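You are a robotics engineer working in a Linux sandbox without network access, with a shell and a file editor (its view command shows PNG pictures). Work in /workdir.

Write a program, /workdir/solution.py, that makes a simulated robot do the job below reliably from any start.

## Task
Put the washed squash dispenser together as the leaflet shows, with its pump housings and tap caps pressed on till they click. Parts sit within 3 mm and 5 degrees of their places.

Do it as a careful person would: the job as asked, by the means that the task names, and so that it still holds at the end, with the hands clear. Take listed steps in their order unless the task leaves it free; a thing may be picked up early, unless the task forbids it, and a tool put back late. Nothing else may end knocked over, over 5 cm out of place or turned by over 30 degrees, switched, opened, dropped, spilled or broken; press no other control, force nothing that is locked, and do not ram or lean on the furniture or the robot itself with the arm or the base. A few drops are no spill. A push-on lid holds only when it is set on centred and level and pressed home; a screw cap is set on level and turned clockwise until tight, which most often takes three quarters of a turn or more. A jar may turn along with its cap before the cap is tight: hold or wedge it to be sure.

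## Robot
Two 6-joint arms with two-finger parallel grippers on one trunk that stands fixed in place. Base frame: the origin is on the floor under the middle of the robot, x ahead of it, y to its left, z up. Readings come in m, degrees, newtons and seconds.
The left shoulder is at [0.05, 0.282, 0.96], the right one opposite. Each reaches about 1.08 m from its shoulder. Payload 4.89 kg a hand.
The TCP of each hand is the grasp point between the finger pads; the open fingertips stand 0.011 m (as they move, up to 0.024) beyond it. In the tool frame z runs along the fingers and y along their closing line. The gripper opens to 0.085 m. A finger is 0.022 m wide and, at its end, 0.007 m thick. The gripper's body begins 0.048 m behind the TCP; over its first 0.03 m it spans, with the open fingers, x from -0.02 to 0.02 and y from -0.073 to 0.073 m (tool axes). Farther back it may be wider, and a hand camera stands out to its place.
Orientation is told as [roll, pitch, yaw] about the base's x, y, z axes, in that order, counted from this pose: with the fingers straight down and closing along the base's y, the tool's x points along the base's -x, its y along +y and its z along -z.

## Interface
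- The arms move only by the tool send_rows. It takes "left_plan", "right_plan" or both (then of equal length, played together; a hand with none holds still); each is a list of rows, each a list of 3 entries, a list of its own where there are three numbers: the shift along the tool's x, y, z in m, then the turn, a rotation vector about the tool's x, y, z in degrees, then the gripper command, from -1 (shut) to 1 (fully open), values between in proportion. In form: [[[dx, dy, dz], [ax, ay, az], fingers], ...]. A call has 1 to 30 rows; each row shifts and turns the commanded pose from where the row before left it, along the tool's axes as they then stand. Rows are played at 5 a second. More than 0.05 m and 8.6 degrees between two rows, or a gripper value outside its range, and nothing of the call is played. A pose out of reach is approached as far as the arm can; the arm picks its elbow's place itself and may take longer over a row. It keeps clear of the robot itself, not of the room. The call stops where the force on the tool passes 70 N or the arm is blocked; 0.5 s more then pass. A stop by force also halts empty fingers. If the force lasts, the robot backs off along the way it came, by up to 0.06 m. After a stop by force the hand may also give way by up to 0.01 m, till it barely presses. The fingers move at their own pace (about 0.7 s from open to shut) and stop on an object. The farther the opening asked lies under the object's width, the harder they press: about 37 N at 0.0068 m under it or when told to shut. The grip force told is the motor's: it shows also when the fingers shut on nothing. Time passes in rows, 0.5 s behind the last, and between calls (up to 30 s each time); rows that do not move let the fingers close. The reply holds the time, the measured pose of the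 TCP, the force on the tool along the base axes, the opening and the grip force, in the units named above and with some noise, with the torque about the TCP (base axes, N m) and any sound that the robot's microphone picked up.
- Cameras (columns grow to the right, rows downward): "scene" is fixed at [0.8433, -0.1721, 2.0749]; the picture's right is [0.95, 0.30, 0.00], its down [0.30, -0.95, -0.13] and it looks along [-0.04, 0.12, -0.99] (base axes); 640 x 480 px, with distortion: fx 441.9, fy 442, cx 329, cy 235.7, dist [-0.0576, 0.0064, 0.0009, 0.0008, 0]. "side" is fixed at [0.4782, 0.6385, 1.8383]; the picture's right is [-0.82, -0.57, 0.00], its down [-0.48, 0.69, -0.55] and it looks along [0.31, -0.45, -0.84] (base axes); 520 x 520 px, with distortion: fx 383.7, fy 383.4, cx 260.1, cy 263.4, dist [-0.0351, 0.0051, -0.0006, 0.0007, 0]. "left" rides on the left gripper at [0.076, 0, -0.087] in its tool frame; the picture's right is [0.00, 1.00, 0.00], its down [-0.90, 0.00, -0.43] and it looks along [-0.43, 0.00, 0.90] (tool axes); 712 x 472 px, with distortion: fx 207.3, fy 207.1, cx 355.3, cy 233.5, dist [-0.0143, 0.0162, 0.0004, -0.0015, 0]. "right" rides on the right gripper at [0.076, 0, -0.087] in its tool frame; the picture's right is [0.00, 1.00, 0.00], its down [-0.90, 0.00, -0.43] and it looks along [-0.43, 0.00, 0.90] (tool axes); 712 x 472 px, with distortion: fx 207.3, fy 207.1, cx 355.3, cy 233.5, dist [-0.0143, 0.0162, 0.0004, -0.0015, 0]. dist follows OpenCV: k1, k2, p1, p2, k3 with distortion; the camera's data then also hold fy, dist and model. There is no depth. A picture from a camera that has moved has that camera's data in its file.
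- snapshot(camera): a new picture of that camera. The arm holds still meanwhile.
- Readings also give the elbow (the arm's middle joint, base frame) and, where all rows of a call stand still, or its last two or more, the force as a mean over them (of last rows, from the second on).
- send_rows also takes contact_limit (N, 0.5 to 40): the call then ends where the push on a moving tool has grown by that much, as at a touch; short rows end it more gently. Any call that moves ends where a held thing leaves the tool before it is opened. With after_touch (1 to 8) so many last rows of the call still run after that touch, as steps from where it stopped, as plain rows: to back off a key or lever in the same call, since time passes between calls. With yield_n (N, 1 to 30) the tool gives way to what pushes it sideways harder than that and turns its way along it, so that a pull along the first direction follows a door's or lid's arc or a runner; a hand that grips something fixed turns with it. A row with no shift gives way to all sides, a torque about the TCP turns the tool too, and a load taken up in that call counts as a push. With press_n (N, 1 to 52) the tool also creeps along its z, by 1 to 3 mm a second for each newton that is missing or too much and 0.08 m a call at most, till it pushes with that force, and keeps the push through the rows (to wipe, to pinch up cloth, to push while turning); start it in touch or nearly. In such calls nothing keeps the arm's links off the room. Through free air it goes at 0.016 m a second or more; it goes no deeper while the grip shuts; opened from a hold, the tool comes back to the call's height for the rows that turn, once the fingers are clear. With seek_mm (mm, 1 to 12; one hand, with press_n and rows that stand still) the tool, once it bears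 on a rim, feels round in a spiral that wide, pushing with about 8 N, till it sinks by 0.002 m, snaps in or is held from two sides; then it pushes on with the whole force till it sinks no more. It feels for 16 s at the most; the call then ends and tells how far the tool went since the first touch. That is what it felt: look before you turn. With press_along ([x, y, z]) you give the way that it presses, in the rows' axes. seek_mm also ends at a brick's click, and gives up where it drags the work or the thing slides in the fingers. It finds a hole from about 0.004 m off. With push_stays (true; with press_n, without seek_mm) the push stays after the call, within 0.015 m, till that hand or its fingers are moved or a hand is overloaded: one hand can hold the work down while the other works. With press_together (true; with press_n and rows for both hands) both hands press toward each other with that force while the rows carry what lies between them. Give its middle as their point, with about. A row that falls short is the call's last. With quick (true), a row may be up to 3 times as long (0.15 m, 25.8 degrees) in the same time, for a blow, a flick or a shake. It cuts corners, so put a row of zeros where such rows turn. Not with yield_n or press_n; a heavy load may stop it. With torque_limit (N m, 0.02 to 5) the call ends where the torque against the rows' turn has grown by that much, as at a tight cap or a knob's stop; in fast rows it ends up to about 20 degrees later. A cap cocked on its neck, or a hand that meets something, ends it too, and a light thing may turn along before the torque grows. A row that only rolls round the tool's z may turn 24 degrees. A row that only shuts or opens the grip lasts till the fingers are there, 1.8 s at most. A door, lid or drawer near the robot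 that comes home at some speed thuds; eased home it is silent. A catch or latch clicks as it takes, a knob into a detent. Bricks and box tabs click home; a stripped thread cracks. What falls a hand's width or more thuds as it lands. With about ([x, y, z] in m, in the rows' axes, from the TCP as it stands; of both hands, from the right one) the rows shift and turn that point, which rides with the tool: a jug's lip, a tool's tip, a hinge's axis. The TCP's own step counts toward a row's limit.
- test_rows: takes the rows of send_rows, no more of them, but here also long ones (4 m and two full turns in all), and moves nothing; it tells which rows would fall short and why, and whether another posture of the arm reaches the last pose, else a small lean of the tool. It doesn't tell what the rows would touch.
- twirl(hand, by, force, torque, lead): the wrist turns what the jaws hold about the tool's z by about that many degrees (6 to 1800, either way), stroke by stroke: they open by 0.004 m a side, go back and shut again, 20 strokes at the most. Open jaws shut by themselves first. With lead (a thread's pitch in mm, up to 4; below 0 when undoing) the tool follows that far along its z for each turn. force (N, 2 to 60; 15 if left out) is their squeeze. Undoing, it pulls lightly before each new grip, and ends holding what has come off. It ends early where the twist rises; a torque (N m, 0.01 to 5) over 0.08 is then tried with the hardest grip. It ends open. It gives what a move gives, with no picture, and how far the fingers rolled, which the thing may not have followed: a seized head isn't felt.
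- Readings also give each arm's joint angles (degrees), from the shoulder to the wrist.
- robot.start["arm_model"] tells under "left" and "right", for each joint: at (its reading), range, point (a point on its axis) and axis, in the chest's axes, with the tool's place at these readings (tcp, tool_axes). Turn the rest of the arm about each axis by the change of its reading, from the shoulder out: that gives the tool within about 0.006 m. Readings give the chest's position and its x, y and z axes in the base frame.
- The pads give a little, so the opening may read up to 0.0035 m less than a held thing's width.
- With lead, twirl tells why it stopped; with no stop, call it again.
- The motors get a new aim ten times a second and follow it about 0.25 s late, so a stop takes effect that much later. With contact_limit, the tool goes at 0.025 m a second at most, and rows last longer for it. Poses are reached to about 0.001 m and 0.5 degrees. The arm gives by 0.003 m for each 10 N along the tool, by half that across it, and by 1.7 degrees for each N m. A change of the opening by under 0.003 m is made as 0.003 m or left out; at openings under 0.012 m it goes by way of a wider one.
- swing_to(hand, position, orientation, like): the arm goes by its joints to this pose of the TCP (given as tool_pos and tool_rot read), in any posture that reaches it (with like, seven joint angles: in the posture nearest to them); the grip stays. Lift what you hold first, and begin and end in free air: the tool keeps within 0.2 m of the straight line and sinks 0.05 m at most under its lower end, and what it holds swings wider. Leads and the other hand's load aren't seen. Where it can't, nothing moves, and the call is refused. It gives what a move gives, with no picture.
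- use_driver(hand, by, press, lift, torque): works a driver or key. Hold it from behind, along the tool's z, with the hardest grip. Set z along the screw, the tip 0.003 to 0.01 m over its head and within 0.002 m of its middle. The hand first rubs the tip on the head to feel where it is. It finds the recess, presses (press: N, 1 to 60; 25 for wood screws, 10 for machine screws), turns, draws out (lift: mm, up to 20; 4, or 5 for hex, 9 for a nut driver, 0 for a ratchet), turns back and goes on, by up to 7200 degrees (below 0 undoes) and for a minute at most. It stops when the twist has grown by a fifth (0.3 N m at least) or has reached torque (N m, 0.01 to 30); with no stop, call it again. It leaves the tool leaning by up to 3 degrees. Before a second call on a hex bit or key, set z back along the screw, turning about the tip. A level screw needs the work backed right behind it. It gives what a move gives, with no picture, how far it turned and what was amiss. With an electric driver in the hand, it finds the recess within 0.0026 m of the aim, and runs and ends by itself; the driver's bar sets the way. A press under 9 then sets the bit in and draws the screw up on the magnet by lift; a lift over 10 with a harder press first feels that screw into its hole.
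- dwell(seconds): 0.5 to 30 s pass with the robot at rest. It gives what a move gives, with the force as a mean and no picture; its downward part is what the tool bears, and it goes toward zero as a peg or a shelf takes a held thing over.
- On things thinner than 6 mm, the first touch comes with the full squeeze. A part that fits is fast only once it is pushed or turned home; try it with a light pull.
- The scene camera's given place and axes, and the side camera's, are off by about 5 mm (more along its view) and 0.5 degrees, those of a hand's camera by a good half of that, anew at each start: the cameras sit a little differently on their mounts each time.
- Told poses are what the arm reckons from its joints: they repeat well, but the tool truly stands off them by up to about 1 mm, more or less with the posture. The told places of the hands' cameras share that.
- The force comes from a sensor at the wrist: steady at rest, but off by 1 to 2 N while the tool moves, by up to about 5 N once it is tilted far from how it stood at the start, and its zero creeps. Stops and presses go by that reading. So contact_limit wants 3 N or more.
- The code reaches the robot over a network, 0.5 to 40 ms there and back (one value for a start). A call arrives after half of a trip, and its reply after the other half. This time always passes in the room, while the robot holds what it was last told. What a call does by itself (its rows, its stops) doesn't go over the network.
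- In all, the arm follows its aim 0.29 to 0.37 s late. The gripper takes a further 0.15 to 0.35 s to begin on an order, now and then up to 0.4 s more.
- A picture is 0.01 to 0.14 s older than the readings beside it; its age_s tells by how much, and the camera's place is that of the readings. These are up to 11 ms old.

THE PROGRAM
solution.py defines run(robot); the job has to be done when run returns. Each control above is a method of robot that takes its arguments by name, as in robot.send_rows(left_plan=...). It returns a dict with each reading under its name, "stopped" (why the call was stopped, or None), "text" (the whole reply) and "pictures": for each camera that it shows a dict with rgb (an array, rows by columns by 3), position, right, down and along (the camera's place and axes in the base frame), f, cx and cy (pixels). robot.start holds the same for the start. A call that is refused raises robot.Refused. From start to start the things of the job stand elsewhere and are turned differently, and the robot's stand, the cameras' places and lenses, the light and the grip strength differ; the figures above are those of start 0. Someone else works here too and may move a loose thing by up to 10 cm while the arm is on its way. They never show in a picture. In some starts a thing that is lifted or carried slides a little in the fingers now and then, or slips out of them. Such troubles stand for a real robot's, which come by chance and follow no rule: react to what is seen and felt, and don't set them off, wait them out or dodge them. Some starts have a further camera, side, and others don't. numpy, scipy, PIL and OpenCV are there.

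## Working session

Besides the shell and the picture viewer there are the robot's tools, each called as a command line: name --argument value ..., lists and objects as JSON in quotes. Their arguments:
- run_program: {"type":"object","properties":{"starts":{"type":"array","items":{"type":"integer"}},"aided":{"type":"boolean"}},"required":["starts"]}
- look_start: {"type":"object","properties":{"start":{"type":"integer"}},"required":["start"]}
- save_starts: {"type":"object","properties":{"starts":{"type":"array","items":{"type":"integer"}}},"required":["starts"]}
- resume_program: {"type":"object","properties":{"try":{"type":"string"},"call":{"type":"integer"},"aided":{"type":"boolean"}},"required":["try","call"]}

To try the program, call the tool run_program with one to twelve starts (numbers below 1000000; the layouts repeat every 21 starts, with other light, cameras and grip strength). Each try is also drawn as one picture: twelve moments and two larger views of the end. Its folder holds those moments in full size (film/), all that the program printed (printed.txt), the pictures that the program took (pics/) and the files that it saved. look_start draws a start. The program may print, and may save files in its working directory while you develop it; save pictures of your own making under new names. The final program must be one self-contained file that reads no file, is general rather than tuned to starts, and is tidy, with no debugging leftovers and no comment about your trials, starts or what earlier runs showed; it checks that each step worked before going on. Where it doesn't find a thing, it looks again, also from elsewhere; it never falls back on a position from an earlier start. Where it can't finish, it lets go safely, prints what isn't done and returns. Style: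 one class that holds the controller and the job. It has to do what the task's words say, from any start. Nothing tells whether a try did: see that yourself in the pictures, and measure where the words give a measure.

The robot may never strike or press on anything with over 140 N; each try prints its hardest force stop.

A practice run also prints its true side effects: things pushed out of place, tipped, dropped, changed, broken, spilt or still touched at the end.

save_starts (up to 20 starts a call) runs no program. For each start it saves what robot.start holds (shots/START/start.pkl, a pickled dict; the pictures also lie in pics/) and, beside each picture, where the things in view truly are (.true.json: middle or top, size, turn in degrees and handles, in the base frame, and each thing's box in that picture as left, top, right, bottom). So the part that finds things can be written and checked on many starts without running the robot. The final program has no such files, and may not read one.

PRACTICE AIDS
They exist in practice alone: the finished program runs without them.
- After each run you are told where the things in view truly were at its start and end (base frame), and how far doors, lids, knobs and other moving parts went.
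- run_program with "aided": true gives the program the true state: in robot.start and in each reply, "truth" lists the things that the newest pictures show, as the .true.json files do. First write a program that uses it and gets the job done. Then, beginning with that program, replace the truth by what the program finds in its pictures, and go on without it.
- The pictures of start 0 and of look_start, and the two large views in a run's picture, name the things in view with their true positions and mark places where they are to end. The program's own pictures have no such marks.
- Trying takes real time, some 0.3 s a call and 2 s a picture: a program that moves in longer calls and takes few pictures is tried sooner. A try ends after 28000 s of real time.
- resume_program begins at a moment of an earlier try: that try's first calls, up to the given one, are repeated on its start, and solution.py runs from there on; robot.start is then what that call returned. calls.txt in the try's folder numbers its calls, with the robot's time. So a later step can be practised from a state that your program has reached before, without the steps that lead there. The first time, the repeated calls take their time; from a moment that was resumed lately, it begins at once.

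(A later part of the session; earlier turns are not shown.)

run_program --starts '[63,64,65,66,67,68,69,70,71,72,73,74]' --aided true

```text
start 63: the program ran to its end; ended at 1215 s after 739 calls; force stops 0; side effects: none; picture: runs/032_start63/film.png
truly, at the start (base frame, m): drip pan middle [0.697, 0.001, 0.751], turned -89.0 degrees; drip grid middle [0.697, 0.286, 0.755], turned -88.0 degrees; bowl seal middle [0.74, 0.447, 0.745], turned 0.0 degrees; pump bush middle [0.749, -0.093, 0.747], turned -74.0 degrees; impeller middle [0.78, -0.327, 0.746], turned -125.0 degrees; spray tube middle [0.69, -0.357, 0.777], turned -67.0 degrees; dispenser bowl middle [0.983, 0.233, 0.808], turned -81.0 degrees; tap piston middle [0.655, -0.233, 0.762], turned -1.0 degrees; bowl lid middle [0.95, 0.413, 0.755], turned -146.0 degrees; bowl seal middle [0.784, 0.336, 0.745], turned 158.0 degrees; pump bush middle [0.779, -0.394, 0.747], turned -89.0 degrees; impeller middle [0.79, -0.464, 0.746], turned 54.0 degrees; spray tube middle [0.71, -0.403, 0.777], turned -67.0 degrees; dispenser bowl middle [0.951, -0.269, 0.808], turned -81.0 degrees; tap piston middle [0.709, -0.463, 0.762], turned -37.0 degrees; bowl lid middle [0.986, -0.453, 0.755], turned -76.0 degrees
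truly, at the end (base frame, m): drip pan middle [0.818, -0.001, 0.763], turned -90.0 degrees; drip grid middle [0.818, 0.0, 0.771], turned 90.0 degrees; bowl seal middle [0.951, -0.063, 0.88], turned -35.0 degrees; impeller middle [0.95, -0.064, 0.911], turned -93.0 degrees; spray tube middle [0.95, -0.063, 0.958], turned -46.0 degrees; dispenser bowl middle [0.907, 0.063, 0.942], turned -91.0 degrees; tap piston middle [0.823, -0.063, 0.909], turned 7.0 degrees; bowl lid middle [0.931, 0.064, 1.018], turned -91.0 degrees; bowl seal middle [0.951, 0.063, 0.88], turned 139.0 degrees; impeller middle [0.95, 0.063, 0.911], turned -139.0 degrees; spray tube middle [0.95, 0.063, 0.958], turned 112.0 degrees; dispenser bowl middle [0.906, -0.063, 0.942], turned -91.0 degrees; tap piston middle [0.824, 0.064, 0.909], turned -3.0 degrees; bowl lid middle [0.93, -0.063, 1.018], turned -91.0 degrees; pump housing middle [0.95, 0.063, 0.92], turned -93.0 degrees; tap cap middle [0.824, 0.064, 0.928], turned -111.0 degrees
pan grid seal seal bush bush impe impe hous hous tube tube bowl bowl pist pist cap cap lid lid 1744s

start 64: the program ran to its end; ended at 1272 s after 715 calls; force stops 0; side effects: none; picture: runs/032_start64/film.png
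truly, at the start (base frame, m): drip pan middle [0.673, -0.039, 0.751], turned -90.0 degrees; drip grid middle [0.641, 0.301, 0.755], turned -88.0 degrees; bowl seal middle [0.778, 0.461, 0.745], turned -85.0 degrees; pump bush middle [0.639, -0.183, 0.747], turned 30.0 degrees; impeller middle [0.862, -0.373, 0.746], turned -60.0 degrees; spray tube middle [0.664, -0.334, 0.777], turned -113.0 degrees; dispenser bowl middle [0.879, 0.233, 0.808], turned -85.0 degrees; tap piston middle [0.725, -0.261, 0.762], turned -66.0 degrees; bowl lid middle [0.983, 0.433, 0.755], turned 35.0 degrees; bowl seal middle [0.67, 0.526, 0.745], turned -129.0 degrees; pump bush middle [0.62, -0.222, 0.747], turned 120.0 degrees; impeller middle [0.775, -0.33, 0.746], turned -154.0 degrees; spray tube middle [0.645, -0.381, 0.777], turned -113.0 degrees; dispenser bowl middle [1.044, -0.243, 0.808], turned 93.0 degrees; tap piston middle [0.658, -0.248, 0.762], turned 110.0 degrees; bowl lid middle [0.909, -0.522, 0.755], turned -169.0 degrees
truly, at the end (base frame, m): drip pan middle [0.768, 0.0, 0.763], turned -90.0 degrees; drip grid middle [0.768, 0.0, 0.771], turned 90.0 degrees; bowl seal middle [0.901, 0.063, 0.88], turned -107.0 degrees; pump bush middle [0.9, -0.063, 0.912], turned 54.0 degrees; impeller middle [0.9, 0.062, 0.911], turned -43.0 degrees; spray tube middle [0.9, -0.063, 0.958], turned -94.0 degrees; dispenser bowl middle [0.856, 0.063, 0.942], turned -90.0 degrees; tap piston middle [0.774, -0.063, 0.909], turned -46.0 degrees; bowl lid middle [0.88, 0.064, 1.018], turned -90.0 degrees; bowl seal middle [0.901, -0.063, 0.88], turned -174.0 degrees; impeller middle [0.9, -0.064, 0.911], turned -139.0 degrees; spray tube middle [0.9, 0.063, 0.958], turned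 -82.0 degrees; dispenser bowl middle [0.856, -0.063, 0.942], turned -90.0 degrees; tap piston middle [0.773, 0.062, 0.909], turned 129.0 degrees; bowl lid middle [0.881, -0.063, 1.018], turned -90.0 degrees; pump housing middle [0.9, 0.063, 0.92], turned -113.0 degrees
trying again: the drip pan is not between the fingers
pan grid seal seal bush bush impe impe hous hous tube tube bowl bowl pist pist cap cap lid lid 1724s

start 65: the program ran to its end; ended at 1572 s after 911 calls; force stops 0; side effects: none; picture: runs/032_start65/film.png
truly, at the start (base frame, m): drip pan middle [0.653, 0.129, 0.751], turned -101.0 degrees; drip grid middle [0.637, 0.401, 0.755], turned -90.0 degrees; bowl seal middle [0.712, 0.566, 0.745], turned -83.0 degrees; pump bush middle [0.771, -0.339, 0.747], turned -86.0 degrees; impeller middle [0.631, -0.074, 0.746], turned 30.0 degrees; spray tube middle [0.633, -0.267, 0.777], turned -94.0 degrees; dispenser bowl middle [0.916, 0.359, 0.808], turned -68.0 degrees; tap piston middle [0.683, -0.223, 0.762], turned 164.0 degrees; bowl lid middle [0.856, 0.549, 0.755], turned 92.0 degrees; bowl seal middle [0.721, 0.426, 0.745], turned -74.0 degrees; pump bush middle [0.69, -0.055, 0.747], turned 119.0 degrees; impeller middle [0.736, -0.124, 0.746], turned 40.0 degrees; spray tube middle [0.63, -0.317, 0.777], turned -94.0 degrees; dispenser bowl middle [0.885, -0.12, 0.808], turned -91.0 degrees; tap piston middle [0.871, -0.215, 0.762], turned -105.0 degrees; bowl lid middle [0.909, -0.331, 0.755], turned -21.0 degrees
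truly, at the end (base frame, m): drip pan middle [0.769, 0.1, 0.763], turned -90.0 degrees; drip grid middle [0.762, 0.1, 0.773], turned 90.0 degrees; bowl seal middle [0.901, 0.037, 0.88], turned -115.0 degrees; impeller middle [0.899, 0.037, 0.911], turned 42.0 degrees; spray tube middle [0.9, 0.037, 0.958], turned -76.0 degrees; dispenser bowl middle [0.857, 0.162, 0.942], turned -90.0 degrees; tap piston middle [0.774, 0.161, 0.909], turned -171.0 degrees; bowl lid middle [0.881, 0.163, 1.018], turned 90.0 degrees; bowl seal middle [0.901, 0.163, 0.88], turned -101.0 degrees; impeller middle [0.9, 0.163, 0.911], turned 62.0 degrees; spray tube middle [0.9, 0.163, 0.958], turned -60.0 degrees; dispenser bowl middle [0.856, 0.038, 0.942], turned -91.0 degrees; tap piston middle [0.772, 0.038, 0.909], turned -82.0 degrees; bowl lid middle [0.88, 0.037, 1.018], turned 90.0 degrees; pump housing middle [0.9, 0.163, 0.92], turned -95.0 degrees; tap cap middle [0.774, 0.162, 0.928], turned -47.0 degrees
trying again: the bowl lid slipped out of the fingers
trying again: the bowl lid slipped out of the fingers
pan grid7 seal seal bush bush impe impe hous hous tube tube bowl bowl bowl pist pist cap cap S lid S lid 2190s

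start 66: the program ran to its end; ended at 2035 s after 1017 calls; force stops 0; side effects: sd housing1 on the floor; picture: runs/032_start66/film.png
truly, at the start (base frame, m): drip pan middle [0.641, -0.023, 0.751], turned -96.0 degrees; drip grid middle [0.639, 0.297, 0.755], turned -97.0 degrees; bowl seal middle [0.771, 0.531, 0.745], turned -137.0 degrees; pump bush middle [0.62, -0.257, 0.747], turned -80.0 degrees; impeller middle [0.827, -0.274, 0.746], turned -177.0 degrees; spray tube middle [0.641, -0.366, 0.777], turned -96.0 degrees; dispenser bowl middle [0.913, 0.234, 0.808], turned -81.0 degrees; tap piston middle [0.7, -0.456, 0.762], turned 67.0 degrees; bowl lid middle [0.983, 0.422, 0.755], turned 24.0 degrees; bowl seal middle [0.788, 0.381, 0.745], turned -61.0 degrees; pump bush middle [0.69, -0.25, 0.747], turned 37.0 degrees; impeller middle [0.751, -0.287, 0.746], turned -154.0 degrees; spray tube middle [0.636, -0.415, 0.777], turned -96.0 degrees; dispenser bowl middle [0.957, -0.25, 0.808], turned 9.0 degrees; tap piston middle [0.83, -0.321, 0.762], turned -157.0 degrees; bowl lid middle [0.82, -0.496, 0.755], turned 178.0 degrees
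truly, at the end (base frame, m): drip pan middle [0.768, 0.0, 0.763], turned 90.0 degrees; drip grid middle [0.767, 0.0, 0.771], turned 89.0 degrees; bowl seal middle [0.901, -0.063, 0.88], turned -177.0 degrees; pump bush middle [0.9, 0.063, 0.912], turned -50.0 degrees; impeller middle [0.9, 0.063, 0.911], turned -127.0 degrees; spray tube middle [0.996, 0.047, 0.746], turned 33.0 degrees; dispenser bowl middle [0.856, 0.063, 0.942], turned -90.0 degrees; tap piston middle [0.773, 0.062, 0.909], turned 106.0 degrees; bowl lid middle [0.881, -0.063, 1.018], turned 90.0 degrees; bowl seal middle [0.901, 0.063, 0.88], turned -86.0 degrees; pump bush middle [0.9, -0.064, 0.912], turned 24.0 degrees; impeller middle [0.9, -0.063, 0.911], turned -163.0 degrees; spray tube middle [0.9, 0.063, 0.958], turned -53.0 degrees; dispenser bowl middle [0.856, -0.063, 0.942], turned -90.0 degrees; tap piston middle [0.773, -0.063, 0.909], turned -139.0 degrees; bowl lid middle [0.881, 0.063, 1.018], turned -89.0 degrees
trying again: the drip pan slipped out of the fingers
the drip pan was felt to go home and lies nowhere else
trying again: the dispenser bowl slipped out of the fingers
trying again: the dispenser bowl doesn't go in
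trying again: the dispenser bowl doesn't go in
trying again: the dispenser bowl doesn't go in
trying again: the dispenser bowl doesn't go in
S pan ? ? grid seal seal4 bush bush impe impe hous hous tube tube S bowl bowl0! bowl0! bowl0! bowl0! bowl0! bowl0! bowl0! bowl0! bowl pist pist cap cap lid lid 2476s

start 67: the program ran to its end; ended at 1498 s after 853 calls; force stops 0; side effects: none; picture: runs/032_start67/film.png
truly, at the start (base frame, m): drip pan middle [0.667, -0.008, 0.751], turned -86.0 degrees; drip grid middle [0.643, 0.322, 0.755], turned 98.0 degrees; bowl seal middle [0.699, 0.485, 0.745], turned 154.0 degrees; pump bush middle [0.612, -0.199, 0.747], turned 33.0 degrees; impeller middle [0.738, -0.27, 0.746], turned -83.0 degrees; spray tube middle [0.669, -0.394, 0.777], turned -85.0 degrees; dispenser bowl middle [0.936, 0.272, 0.808], turned -99.0 degrees; tap piston middle [0.979, -0.43, 0.762], turned -172.0 degrees; bowl lid middle [0.896, 0.448, 0.755], turned -170.0 degrees; bowl seal middle [0.774, 0.304, 0.745], turned -95.0 degrees; pump bush middle [0.618, -0.351, 0.747], turned 76.0 degrees; impeller middle [0.728, -0.341, 0.746], turned -89.0 degrees; spray tube middle [0.673, -0.444, 0.777], turned -85.0 degrees; dispenser bowl middle [0.913, -0.275, 0.808], turned 67.0 degrees; tap piston middle [0.776, -0.4, 0.762], turned -174.0 degrees; bowl lid middle [0.833, -0.485, 0.755], turned 93.0 degrees
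truly, at the end (base frame, m): drip pan middle [0.769, 0.0, 0.763], turned -90.0 degrees; drip grid middle [0.768, -0.001, 0.771], turned -90.0 degrees; bowl seal middle [0.901, -0.063, 0.88], turned 96.0 degrees; impeller middle [0.9, -0.064, 0.911], turned -71.0 degrees; spray tube middle [0.9, -0.063, 0.958], turned -56.0 degrees; dispenser bowl middle [0.856, 0.063, 0.942], turned -91.0 degrees; tap piston middle [0.774, 0.064, 0.909], turned -142.0 degrees; bowl lid middle [0.881, 0.063, 1.018], turned 89.0 degrees; bowl seal middle [0.901, 0.063, 0.88], turned -105.0 degrees; impeller middle [0.9, 0.063, 0.911], turned -74.0 degrees; spray tube middle [0.9, 0.063, 0.958], turned -39.0 degrees; dispenser bowl middle [0.856, -0.063, 0.942], turned -90.0 degrees; tap piston middle [0.773, -0.063, 0.909], turned -141.0 degrees; bowl lid middle [0.881, -0.063, 1.018], turned -90.0 degrees; pump housing middle [0.9, 0.063, 0.92], turned 122.0 degrees; tap cap middle [0.774, 0.064, 0.928], turned -72.0 degrees
trying again: the dispenser bowl isn't where it was
pan grid seal seal bush bush impe impe hous hous tube tube bowl bowl pist pist cap cap lid lid 2152s

start 68: the program ran to its end; ended at 1425 s after 834 calls; force stops 0; side effects: none; picture: runs/032_start68/film.png
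truly, at the start (base frame, m): drip pan middle [0.64, -0.088, 0.751], turned -90.0 degrees; drip grid middle [0.635, 0.366, 0.755], turned -94.0 degrees; bowl seal middle [0.769, 0.308, 0.745], turned 135.0 degrees; pump bush middle [0.791, -0.459, 0.747], turned -74.0 degrees; impeller middle [0.775, -0.372, 0.746], turned -114.0 degrees; spray tube middle [0.64, -0.459, 0.777], turned -88.0 degrees; dispenser bowl middle [0.887, 0.168, 0.808], turned -88.0 degrees; tap piston middle [0.7, -0.377, 0.762], turned 146.0 degrees; bowl lid middle [0.925, 0.395, 0.755], turned 55.0 degrees; bowl seal middle [0.776, 0.418, 0.745], turned -91.0 degrees; pump bush middle [0.767, -0.621, 0.747], turned 141.0 degrees; impeller middle [0.716, -0.48, 0.746], turned 100.0 degrees; spray tube middle [0.642, -0.509, 0.777], turned -88.0 degrees; dispenser bowl middle [0.919, -0.277, 0.808], turned -91.0 degrees; tap piston middle [1.083, -0.342, 0.762], turned -142.0 degrees; bowl lid middle [0.914, -0.488, 0.755], turned 84.0 degrees
truly, at the end (base frame, m): drip pan middle [0.768, -0.049, 0.763], turned -90.0 degrees; drip grid middle [0.769, -0.05, 0.771], turned 90.0 degrees; bowl seal middle [0.901, 0.013, 0.88], turned 124.0 degrees; pump bush middle [0.9, -0.113, 0.912], turned -45.0 degrees; impeller middle [0.9, -0.113, 0.911], turned -77.0 degrees; spray tube middle [0.9, -0.113, 0.958], turned -62.0 degrees; dispenser bowl middle [0.855, 0.013, 0.942], turned -90.0 degrees; tap piston middle [0.773, -0.114, 0.909], turned 166.0 degrees; bowl lid middle [0.88, 0.014, 1.018], turned -90.0 degrees; bowl seal middle [0.901, -0.113, 0.88], turned -126.0 degrees; impeller middle [0.9, 0.013, 0.911], turned -164.0 degrees; spray tube middle [0.9, 0.013, 0.958], turned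 -46.0 degrees; dispenser bowl middle [0.856, -0.114, 0.942], turned -90.0 degrees; tap piston middle [0.773, 0.015, 0.909], turned -114.0 degrees; bowl lid middle [0.88, -0.115, 1.018], turned 90.0 degrees; pump housing middle [0.9, 0.013, 0.92], turned 139.0 degrees
pan ? grid seal seal bush bush impe impe hous hous tube tube bowl bowl pist pist cap cap lid lid 2191s

start 69: the program ran to its end; ended at 1196 s after 684 calls; force stops 0; side effects: none; picture: runs/032_start69/film.png
truly, at the start (base frame, m): drip pan middle [0.658, 0.014, 0.751], turned -93.0 degrees; drip grid middle [0.644, 0.251, 0.755], turned -81.0 degrees; bowl seal middle [0.688, 0.499, 0.745], turned 7.0 degrees; pump bush middle [0.595, 0.094, 0.747], turned 178.0 degrees; impeller middle [0.821, -0.262, 0.746], turned -170.0 degrees; spray tube middle [0.677, -0.419, 0.777], turned -98.0 degrees; dispenser bowl middle [0.859, 0.276, 0.808], turned 169.0 degrees; tap piston middle [0.746, -0.356, 0.762], turned -65.0 degrees; bowl lid middle [0.907, 0.478, 0.755], turned 111.0 degrees; bowl seal middle [1.043, 0.28, 0.745], turned 145.0 degrees; pump bush middle [0.63, -0.12, 0.747], turned -35.0 degrees; impeller middle [0.675, -0.287, 0.746], turned 155.0 degrees; spray tube middle [0.67, -0.468, 0.777], turned -98.0 degrees; dispenser bowl middle [0.981, -0.217, 0.808], turned -93.0 degrees; tap piston middle [0.628, -0.246, 0.762], turned -165.0 degrees; bowl lid middle [0.976, -0.391, 0.755], turned 174.0 degrees
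truly, at the end (base frame, m): drip pan middle [0.769, 0.0, 0.763], turned -90.0 degrees; drip grid middle [0.769, 0.0, 0.771], turned 90.0 degrees; bowl seal middle [0.901, -0.063, 0.88], turned -33.0 degrees; impeller middle [0.9, -0.064, 0.911], turned -162.0 degrees; spray tube middle [0.9, -0.063, 0.958], turned -69.0 degrees; dispenser bowl middle [0.855, 0.063, 0.942], turned -90.0 degrees; tap piston middle [0.772, 0.063, 0.909], turned -33.0 degrees; bowl lid middle [0.88, 0.064, 1.018], turned 90.0 degrees; bowl seal middle [0.9, 0.063, 0.88], turned 132.0 degrees; impeller middle [0.9, 0.063, 0.911], turned 153.0 degrees; spray tube middle [0.9, 0.063, 0.958], turned -43.0 degrees; dispenser bowl middle [0.856, -0.063, 0.942], turned -90.0 degrees; tap piston middle [0.773, -0.063, 0.909], turned -151.0 degrees; bowl lid middle [0.88, -0.064, 1.018], turned -90.0 degrees; pump housing middle [0.9, 0.063, 0.92], turned -92.0 degrees; tap cap middle [0.773, 0.063, 0.928], turned 120.0 degrees
pan grid seal seal bush bush impe impe hous hous tube tube bowl bowl pist pist cap cap lid lid 1662s

start 70: the program ran to its end; ended at 6569 s after 2188 calls; force stops 0; side effects: sd piston0 on the floor; picture: runs/032_start70/film.png
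truly, at the start (base frame, m): drip pan middle [0.636, 0.003, 0.751], turned -91.0 degrees; drip grid middle [0.637, 0.325, 0.755], turned -87.0 degrees; bowl seal middle [0.799, 0.487, 0.745], turned 171.0 degrees; pump bush middle [0.619, -0.175, 0.747], turned 80.0 degrees; impeller middle [0.692, -0.215, 0.746], turned -52.0 degrees; spray tube middle [0.67, -0.411, 0.777], turned -100.0 degrees; dispenser bowl middle [0.94, 0.245, 0.808], turned -93.0 degrees; tap piston middle [0.598, -0.339, 0.762], turned 144.0 degrees; bowl lid middle [0.967, 0.443, 0.755], turned 125.0 degrees; bowl seal middle [0.731, 0.381, 0.745], turned -12.0 degrees; pump bush middle [0.762, -0.361, 0.747], turned -31.0 degrees; impeller middle [0.775, -0.436, 0.746], turned 4.0 degrees; spray tube middle [0.661, -0.46, 0.777], turned -100.0 degrees; dispenser bowl middle [0.897, -0.251, 0.808], turned -88.0 degrees; tap piston middle [0.757, -0.488, 0.762], turned -49.0 degrees; bowl lid middle [0.891, -0.425, 0.755], turned -165.0 degrees
truly, at the end (base frame, m): drip pan middle [0.768, 0.0, 0.763], turned -90.0 degrees; drip grid middle [0.769, 0.0, 0.771], turned 90.0 degrees; bowl seal middle [0.9, -0.063, 0.88], turned 125.0 degrees; pump bush middle [0.9, -0.063, 0.912], turned 94.0 degrees; impeller middle [0.9, -0.063, 0.911], turned -42.0 degrees; spray tube middle [0.9, -0.063, 0.958], turned -77.0 degrees; dispenser bowl middle [0.854, 0.063, 0.942], turned -90.0 degrees; tap piston middle [0.26, -0.044, 0.007], turned 99.0 degrees; bowl lid middle [0.967, 0.443, 0.755], turned 125.0 degrees; bowl seal middle [0.9, 0.063, 0.88], turned -37.0 degrees; impeller middle [0.9, 0.063, 0.911], turned 64.0 degrees; spray tube middle [0.9, 0.063, 0.958], turned -44.0 degrees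; dispenser bowl middle [0.855, -0.064, 0.942], turned -89.0 degrees; tap piston middle [0.757, -0.488, 0.762], turned -49.0 degrees; bowl lid middle [0.891, -0.425, 0.755], turned -165.0 degrees; pump housing middle [0.9, 0.063, 0.92], turned -115.0 degrees
trying again: the drip grid is not between the fingers
trying again: the tap piston slipped out of the fingers
trying again: no hand gets the tap piston to its place
trying again: no hand gets the tap piston to its place
trying again: no hand gets the tap piston to its place
trying again: no hand gets the tap piston to its place
trying again: no hand gets the tap piston to its place
trying again: no hand gets the tap piston to its place
trying again: no hand gets the tap piston to its place
trying again: no hand gets the tap piston to its place
trying again: no hand gets the tap piston to its place
trying again: no hand gets the tap piston to its place
trying again: no hand gets the tap piston to its place
trying again: no hand gets the tap piston to its place
trying again: no hand gets the tap piston to its place
trying again: no hand gets the tap piston to its place
trying again: the tap piston is not to be seen
stopped: the tap piston couldn't be fitted; not done: tap piston, tap piston, tap cap, tap cap, bowl lid, bowl lid
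pan grid3 seal seal bush bush impe impe hous hous tube tube bowl bowl S 8457s

start 71: the program ran to its end; ended at 1354 s after 807 calls; force stops 0; side effects: none; picture: runs/032_start71/film.png
truly, at the start (base frame, m): drip pan middle [0.668, 0.044, 0.751], turned -85.0 degrees; drip grid middle [0.651, 0.348, 0.755], turned -84.0 degrees; bowl seal middle [0.771, 0.537, 0.745], turned 5.0 degrees; pump bush middle [0.77, -0.301, 0.747], turned 177.0 degrees; impeller middle [0.656, -0.256, 0.746], turned 7.0 degrees; spray tube middle [0.652, -0.345, 0.777], turned -89.0 degrees; dispenser bowl middle [0.921, 0.289, 0.808], turned -84.0 degrees; tap piston middle [0.632, -0.159, 0.762], turned -34.0 degrees; bowl lid middle [0.93, 0.518, 0.755], turned 27.0 degrees; bowl seal middle [0.755, 0.37, 0.745], turned -91.0 degrees; pump bush middle [0.707, -0.45, 0.747], turned -117.0 degrees; impeller middle [1.038, -0.322, 0.746], turned -52.0 degrees; spray tube middle [0.654, -0.395, 0.777], turned -89.0 degrees; dispenser bowl middle [0.914, -0.174, 0.808], turned -97.0 degrees; tap piston middle [0.846, -0.281, 0.762], turned 38.0 degrees; bowl lid middle [0.831, -0.419, 0.755], turned 70.0 degrees
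truly, at the end (base frame, m): drip pan middle [0.769, 0.05, 0.763], turned -90.0 degrees; drip grid middle [0.768, 0.05, 0.771], turned 90.0 degrees; bowl seal middle [0.901, -0.014, 0.88], turned -46.0 degrees; impeller middle [0.9, 0.112, 0.911], turned -65.0 degrees; spray tube middle [0.9, -0.013, 0.958], turned -58.0 degrees; dispenser bowl middle [0.855, 0.113, 0.942], turned -90.0 degrees; tap piston middle [0.772, -0.012, 0.909], turned -28.0 degrees; bowl lid middle [0.88, 0.114, 1.018], turned -90.0 degrees; bowl seal middle [0.901, 0.113, 0.88], turned -105.0 degrees; impeller middle [0.9, -0.014, 0.911], turned -31.0 degrees; spray tube middle [0.9, 0.113, 0.958], turned -58.0 degrees; dispenser bowl middle [0.855, -0.013, 0.942], turned -91.0 degrees; tap piston middle [0.773, 0.113, 0.909], turned 69.0 degrees; bowl lid middle [0.88, -0.014, 1.018], turned -91.0 degrees; pump housing middle [0.9, 0.113, 0.92], turned -142.0 degrees; tap cap middle [0.773, 0.113, 0.928], turned 110.0 degrees
trying again: the bowl seal slipped out of the fingers
trying again: the impeller isn't where it was
pan grid seal S seal bush bush impe impe hous hous tube tube bowl bowl pist pist cap cap lid lid8 1931s

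start 72: the program ran to its end; ended at 1306 s after 757 calls; force stops 0; side effects: none; picture: runs/032_start72/film.png
truly, at the start (base frame, m): drip pan middle [0.66, 0.045, 0.751], turned -99.0 degrees; drip grid middle [0.624, 0.307, 0.755], turned 81.0 degrees; bowl seal middle [0.844, 0.496, 0.745], turned -161.0 degrees; pump bush middle [0.618, -0.093, 0.747], turned 56.0 degrees; impeller middle [0.676, -0.139, 0.746], turned 102.0 degrees; spray tube middle [0.628, -0.387, 0.777], turned -84.0 degrees; dispenser bowl middle [0.892, 0.229, 0.808], turned -97.0 degrees; tap piston middle [0.721, -0.559, 0.762], turned 96.0 degrees; bowl lid middle [0.933, 0.386, 0.755], turned -89.0 degrees; bowl seal middle [0.751, 0.442, 0.745], turned -119.0 degrees; pump bush middle [0.657, -0.309, 0.747], turned 116.0 degrees; impeller middle [0.723, -0.469, 0.746], turned 47.0 degrees; spray tube middle [0.633, -0.437, 0.777], turned -84.0 degrees; dispenser bowl middle [0.864, -0.22, 0.808], turned -84.0 degrees; tap piston middle [0.666, -0.269, 0.762], turned -123.0 degrees; bowl lid middle [0.942, -0.433, 0.755], turned -108.0 degrees
truly, at the end (base frame, m): drip pan middle [0.768, 0.0, 0.763], turned -90.0 degrees; drip grid middle [0.767, 0.0, 0.771], turned -90.0 degrees; bowl seal middle [0.901, -0.063, 0.88], turned 159.0 degrees; pump bush middle [0.9, -0.063, 0.912], turned 53.0 degrees; impeller middle [0.9, -0.063, 0.911], turned 111.0 degrees; spray tube middle [0.9, -0.063, 0.958], turned -51.0 degrees; dispenser bowl middle [0.856, 0.063, 0.942], turned -90.0 degrees; tap piston middle [0.773, 0.063, 0.909], turned 144.0 degrees; bowl lid middle [0.88, 0.064, 1.018], turned -90.0 degrees; bowl seal middle [0.901, 0.063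, 0.88], turned -146.0 degrees; impeller middle [0.9, 0.063, 0.911], turned 118.0 degrees; spray tube middle [0.9, 0.063, 0.958], turned -50.0 degrees; dispenser bowl middle [0.855, -0.063, 0.942], turned -90.0 degrees; tap piston middle [0.772, -0.063, 0.909], turned -110.0 degrees; bowl lid middle [0.88, -0.064, 1.018], turned -90.0 degrees; pump housing middle [0.9, 0.063, 0.92], turned -154.0 degrees
trying again: the pump bush is not between the fingers
pan grid seal seal bush bush impe impe hous hous tube tube bowl bowl pist pist cap cap lid lid 1806s

start 73: the program ran to its end; ended at 1501 s after 862 calls; force stops 0; side effects: none; picture: runs/032_start73/film.png
truly, at the start (base frame, m): drip pan middle [0.665, -0.018, 0.751], turned -90.0 degrees; drip grid middle [0.658, 0.305, 0.755], turned -90.0 degrees; bowl seal middle [0.731, 0.479, 0.745], turned 141.0 degrees; pump bush middle [0.841, -0.452, 0.747], turned -61.0 degrees; impeller middle [0.667, -0.203, 0.746], turned -107.0 degrees; spray tube middle [0.653, -0.375, 0.777], turned -87.0 degrees; dispenser bowl middle [0.943, 0.257, 0.808], turned -96.0 degrees; tap piston middle [0.63, -0.479, 0.762], turned -145.0 degrees; bowl lid middle [0.939, 0.437, 0.755], turned -173.0 degrees; bowl seal middle [0.786, 0.281, 0.745], turned -180.0 degrees; pump bush middle [0.781, -0.533, 0.747], turned 164.0 degrees; impeller middle [0.72, -0.386, 0.746], turned -107.0 degrees; spray tube middle [0.656, -0.425, 0.777], turned -87.0 degrees; dispenser bowl middle [0.884, -0.255, 0.808], turned -93.0 degrees; tap piston middle [0.702, -0.451, 0.762], turned 77.0 degrees; bowl lid middle [0.977, -0.458, 0.755], turned 66.0 degrees
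truly, at the end (base frame, m): drip pan middle [0.769, 0.0, 0.763], turned -90.0 degrees; drip grid middle [0.762, 0.0, 0.773], turned 90.0 degrees; bowl seal middle [0.901, -0.063, 0.88], turned 94.0 degrees; impeller middle [0.899, -0.063, 0.911], turned -103.0 degrees; spray tube middle [0.9, -0.063, 0.958], turned -69.0 degrees; dispenser bowl middle [0.856, 0.063, 0.942], turned -90.0 degrees; tap piston middle [0.773, 0.063, 0.909], turned -103.0 degrees; bowl lid middle [0.88, 0.063, 1.018], turned -90.0 degrees; bowl seal middle [0.901, 0.063, 0.88], turned 155.0 degrees; impeller middle [0.9, 0.063, 0.911], turned -7.0 degrees; spray tube middle [0.9, 0.063, 0.958], turned -34.0 degrees; dispenser bowl middle [0.855, -0.064, 0.942], turned -90.0 degrees; tap piston middle [0.772, -0.065, 0.909], turned 111.0 degrees; bowl lid middle [0.879, -0.064, 1.018], turned 90.0 degrees; pump housing middle [0.9, 0.063, 0.92], turned -12.0 degrees; tap cap middle [0.773, 0.063, 0.928], turned -112.0 degrees
trying again: the drip pan is not between the fingers
trying again: the dispenser bowl slipped out of the fingers
trying again: the bowl lid slipped out of the fingers
pan grid12 seal seal bush bush impe impe hous hous tube tube bowl S bowl pist pist cap cap S lid lid 1996s

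start 74: the program ran to its end; ended at 1093 s after 620 calls; force stops 0; side effects: none; picture: runs/032_start74/film.png
truly, at the start (base frame, m): drip pan middle [0.65, -0.039, 0.751], turned 108.0 degrees; drip grid middle [0.648, 0.281, 0.755], turned -86.0 degrees; bowl seal middle [0.828, 0.532, 0.745], turned 150.0 degrees; pump bush middle [0.746, -0.541, 0.747], turned -18.0 degrees; impeller middle [0.728, -0.204, 0.746], turned 151.0 degrees; spray tube middle [0.641, -0.307, 0.777], turned -89.0 degrees; dispenser bowl middle [0.87, 0.23, 0.808], turned -90.0 degrees; tap piston middle [0.772, -0.343, 0.762], turned -143.0 degrees; bowl lid middle [0.987, 0.437, 0.755], turned 165.0 degrees; bowl seal middle [0.661, 0.451, 0.745], turned 128.0 degrees; pump bush middle [0.835, -0.348, 0.747], turned -146.0 degrees; impeller middle [0.771, -0.396, 0.746], turned -56.0 degrees; spray tube middle [0.641, -0.357, 0.777], turned -89.0 degrees; dispenser bowl middle [0.993, -0.243, 0.808], turned -92.0 degrees; tap piston middle [0.737, -0.458, 0.762], turned 77.0 degrees; bowl lid middle [0.982, -0.451, 0.755], turned -141.0 degrees
truly, at the end (base frame, m): drip pan middle [0.769, 0.0, 0.763], turned -90.0 degrees; drip grid middle [0.769, 0.0, 0.771], turned 90.0 degrees; bowl seal middle [0.901, -0.063, 0.88], turned 105.0 degrees; spray tube middle [0.9, -0.063, 0.958], turned -44.0 degrees; dispenser bowl middle [0.856, 0.063, 0.942], turned -90.0 degrees; tap piston middle [0.773, -0.063, 0.909], turned -120.0 degrees; bowl lid middle [0.88, 0.064, 1.018], turned 90.0 degrees; bowl seal middle [0.901, 0.063, 0.88], turned 99.0 degrees; impeller middle [0.9, 0.063, 0.911], turned 20.0 degrees; spray tube middle [0.9, 0.063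, 0.958], turned -53.0 degrees; dispenser bowl middle [0.856, -0.063, 0.942], turned -90.0 degrees; tap piston middle [0.774, 0.063, 0.909], turned 117.0 degrees; bowl lid middle [0.88, -0.064, 1.018], turned -90.0 degrees; pump housing middle [0.9, 0.063, 0.92], turned 41.0 degrees; tap cap middle [0.773, 0.063, 0.928], turned 34.0 degrees; pump housing middle [0.9, -0.063, 0.92], turned -153.0 degrees
pan grid seal seal bush bush impe impe hous hous tube tube bowl bowl pist pist cap cap lid lid 1486s
```

```bash
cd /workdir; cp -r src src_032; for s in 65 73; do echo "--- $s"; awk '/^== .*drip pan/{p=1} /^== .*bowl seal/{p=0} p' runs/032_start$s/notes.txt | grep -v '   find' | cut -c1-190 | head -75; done
```

```text
--- 65
== #22 t=62 drip pan right cost 2.1 lean 40 w3 from [622.6  29.9 776.2] roll -139 to [759.5  -3.2 788.7] roll -159  0.0s
   look 8 
   fit look_before 1.00/91 d [-1.5 0.5 -0.1] [-0. 0. 0.1]
== #25 t=86 drip pan right cost 1.5 lean 40 w3 from [624.1  29.1 776.1] roll -139 to [759.5  -3.2 788.7] roll -159  0.0s
   route 7 rows 0.2s
   grip 2.7 33.5N
   look 9 truth-est [-1.  0. -1.] tilt 0 yaw 0
   fit fitted 0.93/62 d [-0.1 -0.1 -0.9] [-0.4 0. 0.1]
   look 10 truth-est [-1. -0. -1.] tilt 1 yaw 0
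   fit fitted 0.38/25 d [-0.8 -0.1 -0.6] [-0.2 -0.1 -1. ]
   look 11 truth-est [-1.  0. -2.] tilt 1 yaw 0
   fit fitted 0.34/22 d [-0.7 0. 0.2] [ 0.2 -0.3 -1.1]
   fit line_up 1.00/22 d [-0. -0.8 0.7] [ 0. 0. -0.1]
   lower #39 touch [ 1.   0.4 -0.9] F [-0.5  0.7  0.9]
   look 12 
   look 13  |0.91 [-1.6 2.6 -2. ] [-0.4 0.9 -0.2] |0.92 [-1.7 2.9 -0.7] [0.6 0.2 0. ] |0.63 [-2.5 -0.1 13.7] [0. 0.1 0. ]
   placed drip pan True truth-est [ 0.  0. -1.] tilt 0 yaw 0
== #46 t=116 drip grid left cost 3.6 lean 32 w14 from [644.9 402.  787. ] roll 8 to [761.3  99.7 803.3] roll 165  0.0s
   look 14 
   fit look_before 1.00/85 d [-1.4 -0. -0.1] [ 0. -0. -0.1]
== #49 t=126 drip grid left cost 3.2 lean 32 w14 from [643.5 402.  787. ] roll 8 to [761.3  99.7 803.3] roll 165  0.0s
   route 30 rows 1.2s
   grip 14.1 38.2N
   look 15 truth-est [ 1. -0. -1.] tilt 0 yaw -0
   fit fitted 0.99/67 d [-0.1 -0. -0.3] [-0.1 0.1 -0.5]
   look 16 truth-est [-1. -0. -0.] tilt 0 yaw 0
   fit fitted 0.94/64 d [-0.1 0. -0. ] [ 0.1 -0. 0.1]
   look 17 truth-est [-1. -1. -1.] tilt 0 yaw 0
   fit fitted 0.94/64 d [-0. -0. 0.] [-0. 0. 0.]
   fit line_up 1.00/40 d [-0. 1. -0.7] [-0. -0. 0.]
   lower #63 touch [ 0.3 -0.1 23.7] F [0.5 0.8 0.7]
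   press feel_in False 1 steps [ 0.3 -0.  23.7] F [0.6 0.7 3.6]
   lower #68 touch [-0.   0.3 17.7] F [0.2 0.3 0.8]
   press feel_in False 1 steps [-0.   0.3 17.6] F [0.5 0.2 3.6]
   lower #73 touch [ 0.3 -0.3 17.3] F [0.9 0.7 1.1]
   press feel_in False 1 steps [ 0.2 -0.3 17.3] F [0.9 0.8 3.6]
   lower #78 touch [ 0.2 -0.3 16.2] F [-0.5 -0.9  1.4]
   press feel_in False 1 steps [ 0.2 -0.3 16.1] F [-0.2 -0.6  3.9]
   lower #83 touch [ 0.1  1.1 16.2] F [ 0.8 -0.8  2.1]
   press feel_in False 1 steps [-0.1  1.1 16.1] F [ 1.1 -1.   3.9]
   lower #88 touch [ 1.8 -0.2 15.7] F [ 0.8 -0.4  1.4]
   press feel_in False 1 steps [ 1.4  0.1 15.6] F [0.6 0.2 3.8]
   lower #93 touch [-1.7 -0.5 14.7] F [ 0.9  0.8 -0.2]
   press press_home False 8 steps [-2.8 -0.2  5.6] F [-2.1  0.5  8.7]
   look 18 
   look 19  |0.64 [4.4 0.3 1.4] [0.2 1.6 0.1] |0.64 [4.4 0.3 1.5] [0.2 1.4 0.1] |0.52 [ 1. 0.1 15.1] [-0. 0.2 -0. ]
   placed drip grid True truth-est [-8. -1.  0.] tilt 4 yaw 0
--- 73
== #20 t=52 drip pan left cost 1.8 lean 40 w3 from [ 656.4 -121.9  775.2] roll 147 to [ 758.5 -104.4  788.6] roll 153  0.1s
   look 8 
   fit look_before 1.00/91 d [ 0.5 0.2 -0.2] [ 0. -0. -0.1]
== #23 t=75 drip pan left cost 1.2 lean 40 w3 from [ 656.7 -121.6  775. ] roll 147 to [ 758.5 -104.4  788.6] roll 153  0.0s
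   route 5 rows 0.1s
PRINT trying again: the drip pan is not between the fingers
   examine drip pan [-273.8 22.6 -1.2] [0. 0. 0.7] look 17
   look 17 
   look 18 
   look 19 
   examined 0.64 [-273.1 22.5 -1.1] [ -0. -0. -179.4] tilt 0 truth-est [-0.8  0.3  1.1] tilt 0
== #53 t=146 drip pan right cost 1.4 lean 40 w3 from [616.3 126.1 775.6] roll -146 to [758.4 103.4 788.3] roll -153  0.1s
   look 20 
   fit look_before 0.98/89 d [-0.7 -0. 0.1] [0. 0. 0.3]
== #55 t=162 drip pan right cost 1.2 lean 40 w3 from [616.4 126.  775.7] roll -146 to [758.4 103.4 788.3] roll -153  0.0s
   route 7 rows 0.2s
   grip 2.7 45.9N
   look 21 truth-est [-0.  1. -0.] tilt 0 yaw 0
   fit fitted 1.00/58 d [ 0.3 0. -0.1] [ 0.1 -0. -0. ]
   look 22 truth-est [-0.  1. -1.] tilt 1 yaw -0
   fit fitted 0.46/27 d [-0.8 0.1 -1. ] [0.4 0. 1.2]
   look 23 truth-est [-1.  1. -0.] tilt 0 yaw 0
   fit fitted 0.31/19 d [-0.9 0.1 -1.1] [0.4 0. 1.1]
   fit line_up 0.81/17 d [-0. -0.3 0.7] [-0. 0. -0.1]
   lower #72 touch [ 1.  -0.1 -0.7] F [0.8 0.  1.9]
   look 24 
   look 25  |0.90 [-1.2 -2. -1.4] [0.4 0.1 0.5] |0.91 [-1.4 -2.2 -0.3] [-0.3 -0.3 0.3] |0.71 [-2. 3.1 12. ] [ 0.3 -0. 0.3]
   placed drip pan True truth-est [ 1.  0. -0.] tilt 0 yaw 0
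== #79 t=196 drip grid left cost 2.9 lean 32 w14 from [665.6 305.1 786.9] roll 1 to [760.2  -0.3 802.8] roll 158  0.0s
   look 26 
   fit look_before 1.00/84 d [-1.6 -0.7 -0.2] [-0. -0. -0.1]
== #82 t=206 drip grid left cost 2.5 lean 32 w14 from [664.  304.4 786.7] roll 1 to [760.2  -0.3 802.8] roll 158  0.0s
   route 39 rows 1.6s
   grip 13.9 50.5N
   look 27 truth-est [ 2.  1. -0.] tilt 0 yaw 0
   fit fitted 0.99/67 d [ 0.1 0. -0.3] [0.1 0.1 0. ]
   look 28 truth-est [-1. -0. -8.] tilt 3 yaw 0
   fit fitted 0.52/35 d [-1.3 0. -0. ] [0. 0. 0.1]
   fit fitted 0.51/34 d [-1.1 0. -0.1] [ 0. -0. 0.1]
   fit fitted 0.57/38 d [-1.4 0. -0.2] [ 0. -0.3 0.1]
   fit fitted 0.51/35 d [-0.6 0. -0.1] [0. 0.1 0. ]
   fit fitted 0.67/45 d [-0.9 -0.2 -0.5] [-0.5 -0.1 0. ]
   fit fitted 0.66/44 d [-1.3 -0. -0.1] [-0.1 0.1 0. ]
   fit fitted 0.69/46 d [-0.3 -0.3 -0.5] [-0.7 -0.1 -0. ]
   fit fitted 0.84/56 d [-0.9 -0. -0.1] [-0. 0.7 0. ]
   fit fitted 0.65/43 d [-1.2 -0. 0.1] [-0.1 0.3 0. ]
   fit fitted 0.85/58 d [ 0. 0. -0.3] [ 0. -0.7 0.1]
   fit fitted 0.75/50 d [-0.7 0. 0.8] [0.1 0.2 0.1]
   fit fitted 0.67/44 d [-1. 0. 0.] [0.1 0.2 0.1]
   fit fitted 0.76/51 d [-0.2 0. 0.9] [ 0.1 -0. 0.1]
   fit fitted 0.54/36 d [-0.4 -0. 0. ] [-0. 0. 0.1]
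   fit fitted 0.55/36 d [-0.7 0.1 0.3] [ 0.2 -0.3 0.1]
   fit fitted 0.54/36 d [0.2 0. 0. ] [ 0. -0. 0.1]
   look 29 truth-est [-1.  0. -1.] tilt 1 yaw 0
   fit fitted 0.93/62 d [ 0.1 -0. -0.1] [-0. -0.5 -0.1]
   fit line_up 0.96/48 d [-0. -0.7 -0.7] [-0. -0. -0.3]
   lower #100 touch [-0.6 -0.3 18.5] F [0.3 0.7 1.3]
   press feel_in False 1 steps [-0.6 -0.3 18.5] F [0.3 0.5 3.6]
   lower #105 touch [-0.  -0.1 18.3] F [0.2 0.5 1.2]
   press feel_in False 1 steps [-0.2 -0.1 18.3] F [0.4 0.9 3.6]
   lower #109 touch [ 0.1  1.1 18. ] F [ 1.4 -0.1  1. ]
   press feel_in False 1 steps [ 0.1  1.1 18. ] F [1.3 0.1 3.8]
   lower #114 touch [ 1.  -0.9 17.8] F [-0.2 -0.2  1.2]
   press feel_in False 1 steps [ 0.3 -0.7 17.7] F [0.3 0.7 3.9]
   lower #119 touch [-0.  -0.4 17.5] F [ 0.  -1.1  1.4]
   press feel_in False 1 steps [-0.  -0.4 17.5] F [ 0.2 -1.   4.1]
   lower #124 touch [-0.   0.1 17.4] F [0.5 0.6 1.7]
   press feel_in False 1 steps [-0.1  0.1 17.3] F [0.5 0.7 4. ]
   lower #129 touch [-1.5 -0.6 17.4] F [0.4 0.6 1.8]
   press feel_in False 1 steps [-1.5 -0.6 17.4] F [0.2 0.7 4.2]
   lower #133 touch [ 1.2  0.3 17.3] F [-0.1  0.6  1.2]
   press feel_in False 1 steps [ 1.2  0.3 17.3] F [0.1 0.7 4.1]
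   lower #138 touch [-0.9  1.  17.3] F [ 0.6 -0.5  1.1]
   press feel_in False 1 steps [-1.   1.  17.3] F [ 0.6 -0.2  3.6]
   lower #143 touch [ 0.4 -1.4 18.3] F [0.4 0.1 2.6]
```

```bash
cd /workdir; awk '/^== .*drip pan/{p=1} /^== .*bowl seal/{p=0} p' runs/032_start73/notes.txt | grep -v '   find' | cut -c1-190 | sed -n '76,120p'; echo; for s in 63 64 66 67 68 69 70 71 72 74; do echo "--- $s"; awk '/^== .*drip grid/{p=1} /^== .*bowl seal/{p=0} p' runs/032_start$s/notes.txt | grep -E 'lower|truth-est|^==' | cut -c1-130 | tail -9; done
```

```text
   press feel_in False 1 steps [ 0.3 -1.5 18.2] F [0.4 0.1 4.2]
   lower #148 touch [ 1.4  0.4 16.3] F [0.9 0.7 1. ]
   press feel_in False 1 steps [ 1.4  0.4 16.3] F [0.9 0.8 3.7]
   lower #153 touch [-1.7  0.1  5. ] F [ 0.2 -0.7  1. ]
   press press_home False 3 steps [-1.9  0.1  4.7] F [-3.2  0.9  8.5]
   look 30 
   look 31  |0.94 [-6.3 0.4 2.5] [ 0. -0.2 0.3] |0.62 [4.5 0.5 1.7] [-0. 1.3 0.4] |0.51 [ 1. 0.2 15.3] [-0.2 0.2 0.4]
   placed drip grid True truth-est [-7.  0.  1.] tilt 4 yaw 0

--- 63
== #47 t=108 drip grid left cost 3.0 lean 32 w14 from [705.6 286.5 787.7] roll -1 to [811.1  -1.2 802.4] roll 159  0.1s
== #50 t=117 drip grid left cost 2.6 lean 32 w14 from [704.  286.2 787.2] roll -1 to [811.1  -1.2 802.4] roll 159  0.0s
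   look 15 truth-est [ 0.  0. -1.] tilt 0 yaw -0
   look 16 truth-est [-1.  0. -1.] tilt 0 yaw 0
   look 17 truth-est [-1.  0. -0.] tilt 0 yaw 0
   lower #68 touch [0.5 0.3 0.1] F [0.9 0.4 1.6]
   placed drip grid True truth-est [-1.  1.  0.] tilt 0 yaw -0
--- 64
== #79 t=199 drip grid left cost 3.0 lean 32 w14 from [649.7 301.9 786.5] roll -0 to [760.7  -0.2 802.6] roll 158  0.0s
== #82 t=210 drip grid left cost 2.5 lean 32 w14 from [647.2 300.9 786.5] roll -0 to [760.7  -0.2 802.6] roll 158  0.0s
   look 27 truth-est [ 0.  1. -0.] tilt 0 yaw 0
   look 28 truth-est [-1. -0. -0.] tilt 0 yaw 0
   look 29 truth-est [-1.  0. -0.] tilt 1 yaw 0
   lower #97 touch [-0.1  0.2  0.4] F [ 0.2 -0.7  2. ]
   placed drip grid True truth-est [-0.  0.  0.] tilt 0 yaw 0
--- 66
== #136 t=387 drip grid left cost 2.9 lean 32 w14 from [646.4 295.5 786.3] roll 5 to [760.5  -0.2 802.4] roll 158  0.0s
== #138 t=405 drip grid left cost 2.5 lean 32 w14 from [645.4 296.2 786.4] roll 5 to [760.5  -0.2 802.4] roll 158  0.0s
   look 55 truth-est [ 1.  0. -1.] tilt 0 yaw -0
   look 56 truth-est [-0.  1.  0.] tilt 0 yaw 0
   look 57 truth-est [-1. -0.  1.] tilt 0 yaw -0
   lower #156 touch [-0.1  0.   0.6] F [0.1 0.1 2. ]
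   placed drip grid True truth-est [-1.  0.  1.] tilt 0 yaw -1
--- 67
== #45 t=109 drip grid left cost 3.0 lean 32 w14 from [651.9 323.7 786.4] roll -3 to [761.1  -0.1 801.9] roll 158  0.1s
== #48 t=118 drip grid left cost 2.6 lean 32 w14 from [650.2 323.3 786.4] roll -3 to [761.1  -0.1 801.9] roll 158  0.0s
   look 15 truth-est [ 0. -0. -0.] tilt 0 yaw 0
   look 16 truth-est [-0. -0.  1.] tilt 0 yaw 0
   look 17 truth-est [-1. -0. -0.] tilt 0 yaw 0
   lower #65 touch [ 0.2 -0.1  0.9] F [ 0.4 -0.3  1.9]
   placed drip grid True truth-est [-1. -1.  1.] tilt 0 yaw 0
--- 68
== #51 t=117 drip grid left cost 3.1 lean 32 w14 from [643.7 366.5 787.4] roll 8 to [761.4 -49.9 803.3] roll 155  0.0s
== #54 t=128 drip grid left cost 2.7 lean 32 w14 from [641.1 365.5 786.9] roll 8 to [761.4 -49.9 803.3] roll 155  0.0s
   look 17 truth-est [ 2. -0. -0.] tilt 0 yaw 0
   look 18 truth-est [-1. -0. -0.] tilt 0 yaw -1
   look 19 truth-est [-0.  0.  1.] tilt 0 yaw 0
   lower #72 touch [ 1.   0.1 17.5] F [-0.5 -0.1  2.1]
   placed drip grid True truth-est [0. 0. 1.] tilt 0 yaw 0
--- 69
== #44 t=106 drip grid left cost 2.9 lean 32 w14 from [653.6 251.9 786.5] roll -8 to [761.5   0.1 801.9] roll 158  0.0s
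== #47 t=114 drip grid left cost 2.4 lean 32 w14 from [650.4 251.8 786.5] roll -8 to [761.5   0.1 801.9] roll 158  0.0s
   look 15 truth-est [2. 0. 0.] tilt 0 yaw 0
   look 16 truth-est [-2. -0.  0.] tilt 0 yaw 0
   look 17 truth-est [-1.  0. -0.] tilt 0 yaw 0
   lower #65 touch [ 0.3  0.4 -0. ] F [-0.8 -0.3  1.3]
   placed drip grid True truth-est [-0. -0.  1.] tilt 0 yaw 0
--- 70
== #80 t=192 drip grid left cost 3.2 lean 32 w14 from [659.  399.3 786.2] roll 5 to [760.1  -0.3 801.6] roll 158  0.0s
== #82 t=203 drip grid left cost 2.8 lean 32 w14 from [658.  399.1 786.1] roll 5 to [760.1  -0.3 801.6] roll 158  0.0s
   look 27 truth-est [1. 0. 0.] tilt 0 yaw 1
   look 28 truth-est [-1.  0.  1.] tilt 0 yaw 0
   look 29 truth-est [0. 0. 0.] tilt 1 yaw 0
   lower #97 touch [ 0.6 -0.1 18.7] F [ 0.3 -0.1  2. ]
   lower #101 touch [-0.6  0.1 18.6] F [0.1 0.  2. ]
   lower #106 touch [1.6 0.5 0.8] F [ 0.  -0.4  2.1]
   placed drip grid True truth-est [1. 0. 1.] tilt 0 yaw 0
--- 71
== #43 t=98 drip grid left cost 3.3 lean 32 w14 from [659.2 353.1 787. ] roll -0 to [760.8  51.3 802.7] roll 162  0.0s
== #46 t=107 drip grid left cost 2.8 lean 32 w14 from [657.8 348.6 787.6] roll -0 to [760.8  51.3 802.7] roll 162  0.0s
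   look 15 truth-est [ 1. -1. -2.] tilt 0 yaw -1
   look 16 truth-est [-1. -1. -1.] tilt 0 yaw 0
   look 17 truth-est [-1. -1. -1.] tilt 0 yaw 0
   lower #61 touch [ 0.8 -0.4  0.1] F [0.1 0.3 1.2]
   placed drip grid True truth-est [-0. -2. -1.] tilt 0 yaw 0
--- 72
== #47 t=111 drip grid left cost 3.0 lean 32 w14 from [632.3 306.3 786.5] roll 7 to [760.8   0.2 802.9] roll 158  0.0s
== #50 t=119 drip grid left cost 2.5 lean 32 w14 from [631.  306.5 786.9] roll 7 to [760.8   0.2 802.9] roll 158  0.0s
   look 15 truth-est [ 1. -0. -0.] tilt 0 yaw -0
   look 16 truth-est [-1. -0. -1.] tilt 0 yaw -0
   look 17 truth-est [-1. -0. -1.] tilt 0 yaw -1
   lower #68 touch [ 0.2 -0.2 -0.1] F [ 0.  -0.5  2.4]
   placed drip grid True truth-est [-1. -0. -1.] tilt 0 yaw 0
--- 74
== #46 t=110 drip grid left cost 2.9 lean 32 w14 from [656.6 282.5 787.2] roll -3 to [761.6  -0.2 801.2] roll 158  0.0s
== #49 t=119 drip grid left cost 2.5 lean 32 w14 from [654.2 281.9 786.8] roll -3 to [761.6  -0.2 801.2] roll 158  0.0s
   look 15 truth-est [ 0. -1.  0.] tilt 0 yaw 0
   look 16 truth-est [-1. -0. -0.] tilt 0 yaw 0
   look 17 truth-est [-1.  0.  0.] tilt 0 yaw 0
   lower #64 touch [0.8 0.3 0.5] F [ 0.4 -0.8  1.6]
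   placed drip grid True truth-est [-0.  0.  1.] tilt 0 yaw 0
```

```bash
cd /workdir; cat dev/v.py; python3 dev/v.py 032_start65 3 15 16 17 18 19 20
```

```text
import sys; sys.path.insert(0,'/workdir/dev')
from off import *
log=load(sys.argv[1])
ims=[]
for i in map(int,sys.argv[3:]):
    v=view(log[i]); im=(255*(v.rgb[:,:,::-1]/255.)**0.7).astype(np.uint8).copy()
    cv2.putText(im,str(i),(5,20),0,0.7,(0,255,255),2); ims.append(im)
n=int(sys.argv[2]); ims+= [ims[0]*0]*(-len(ims)%n)
cv2.imwrite('/tmp/m.png',np.vstack([np.hstack(ims[i:i+n]) for i in range(0,len(ims),n)]))
```

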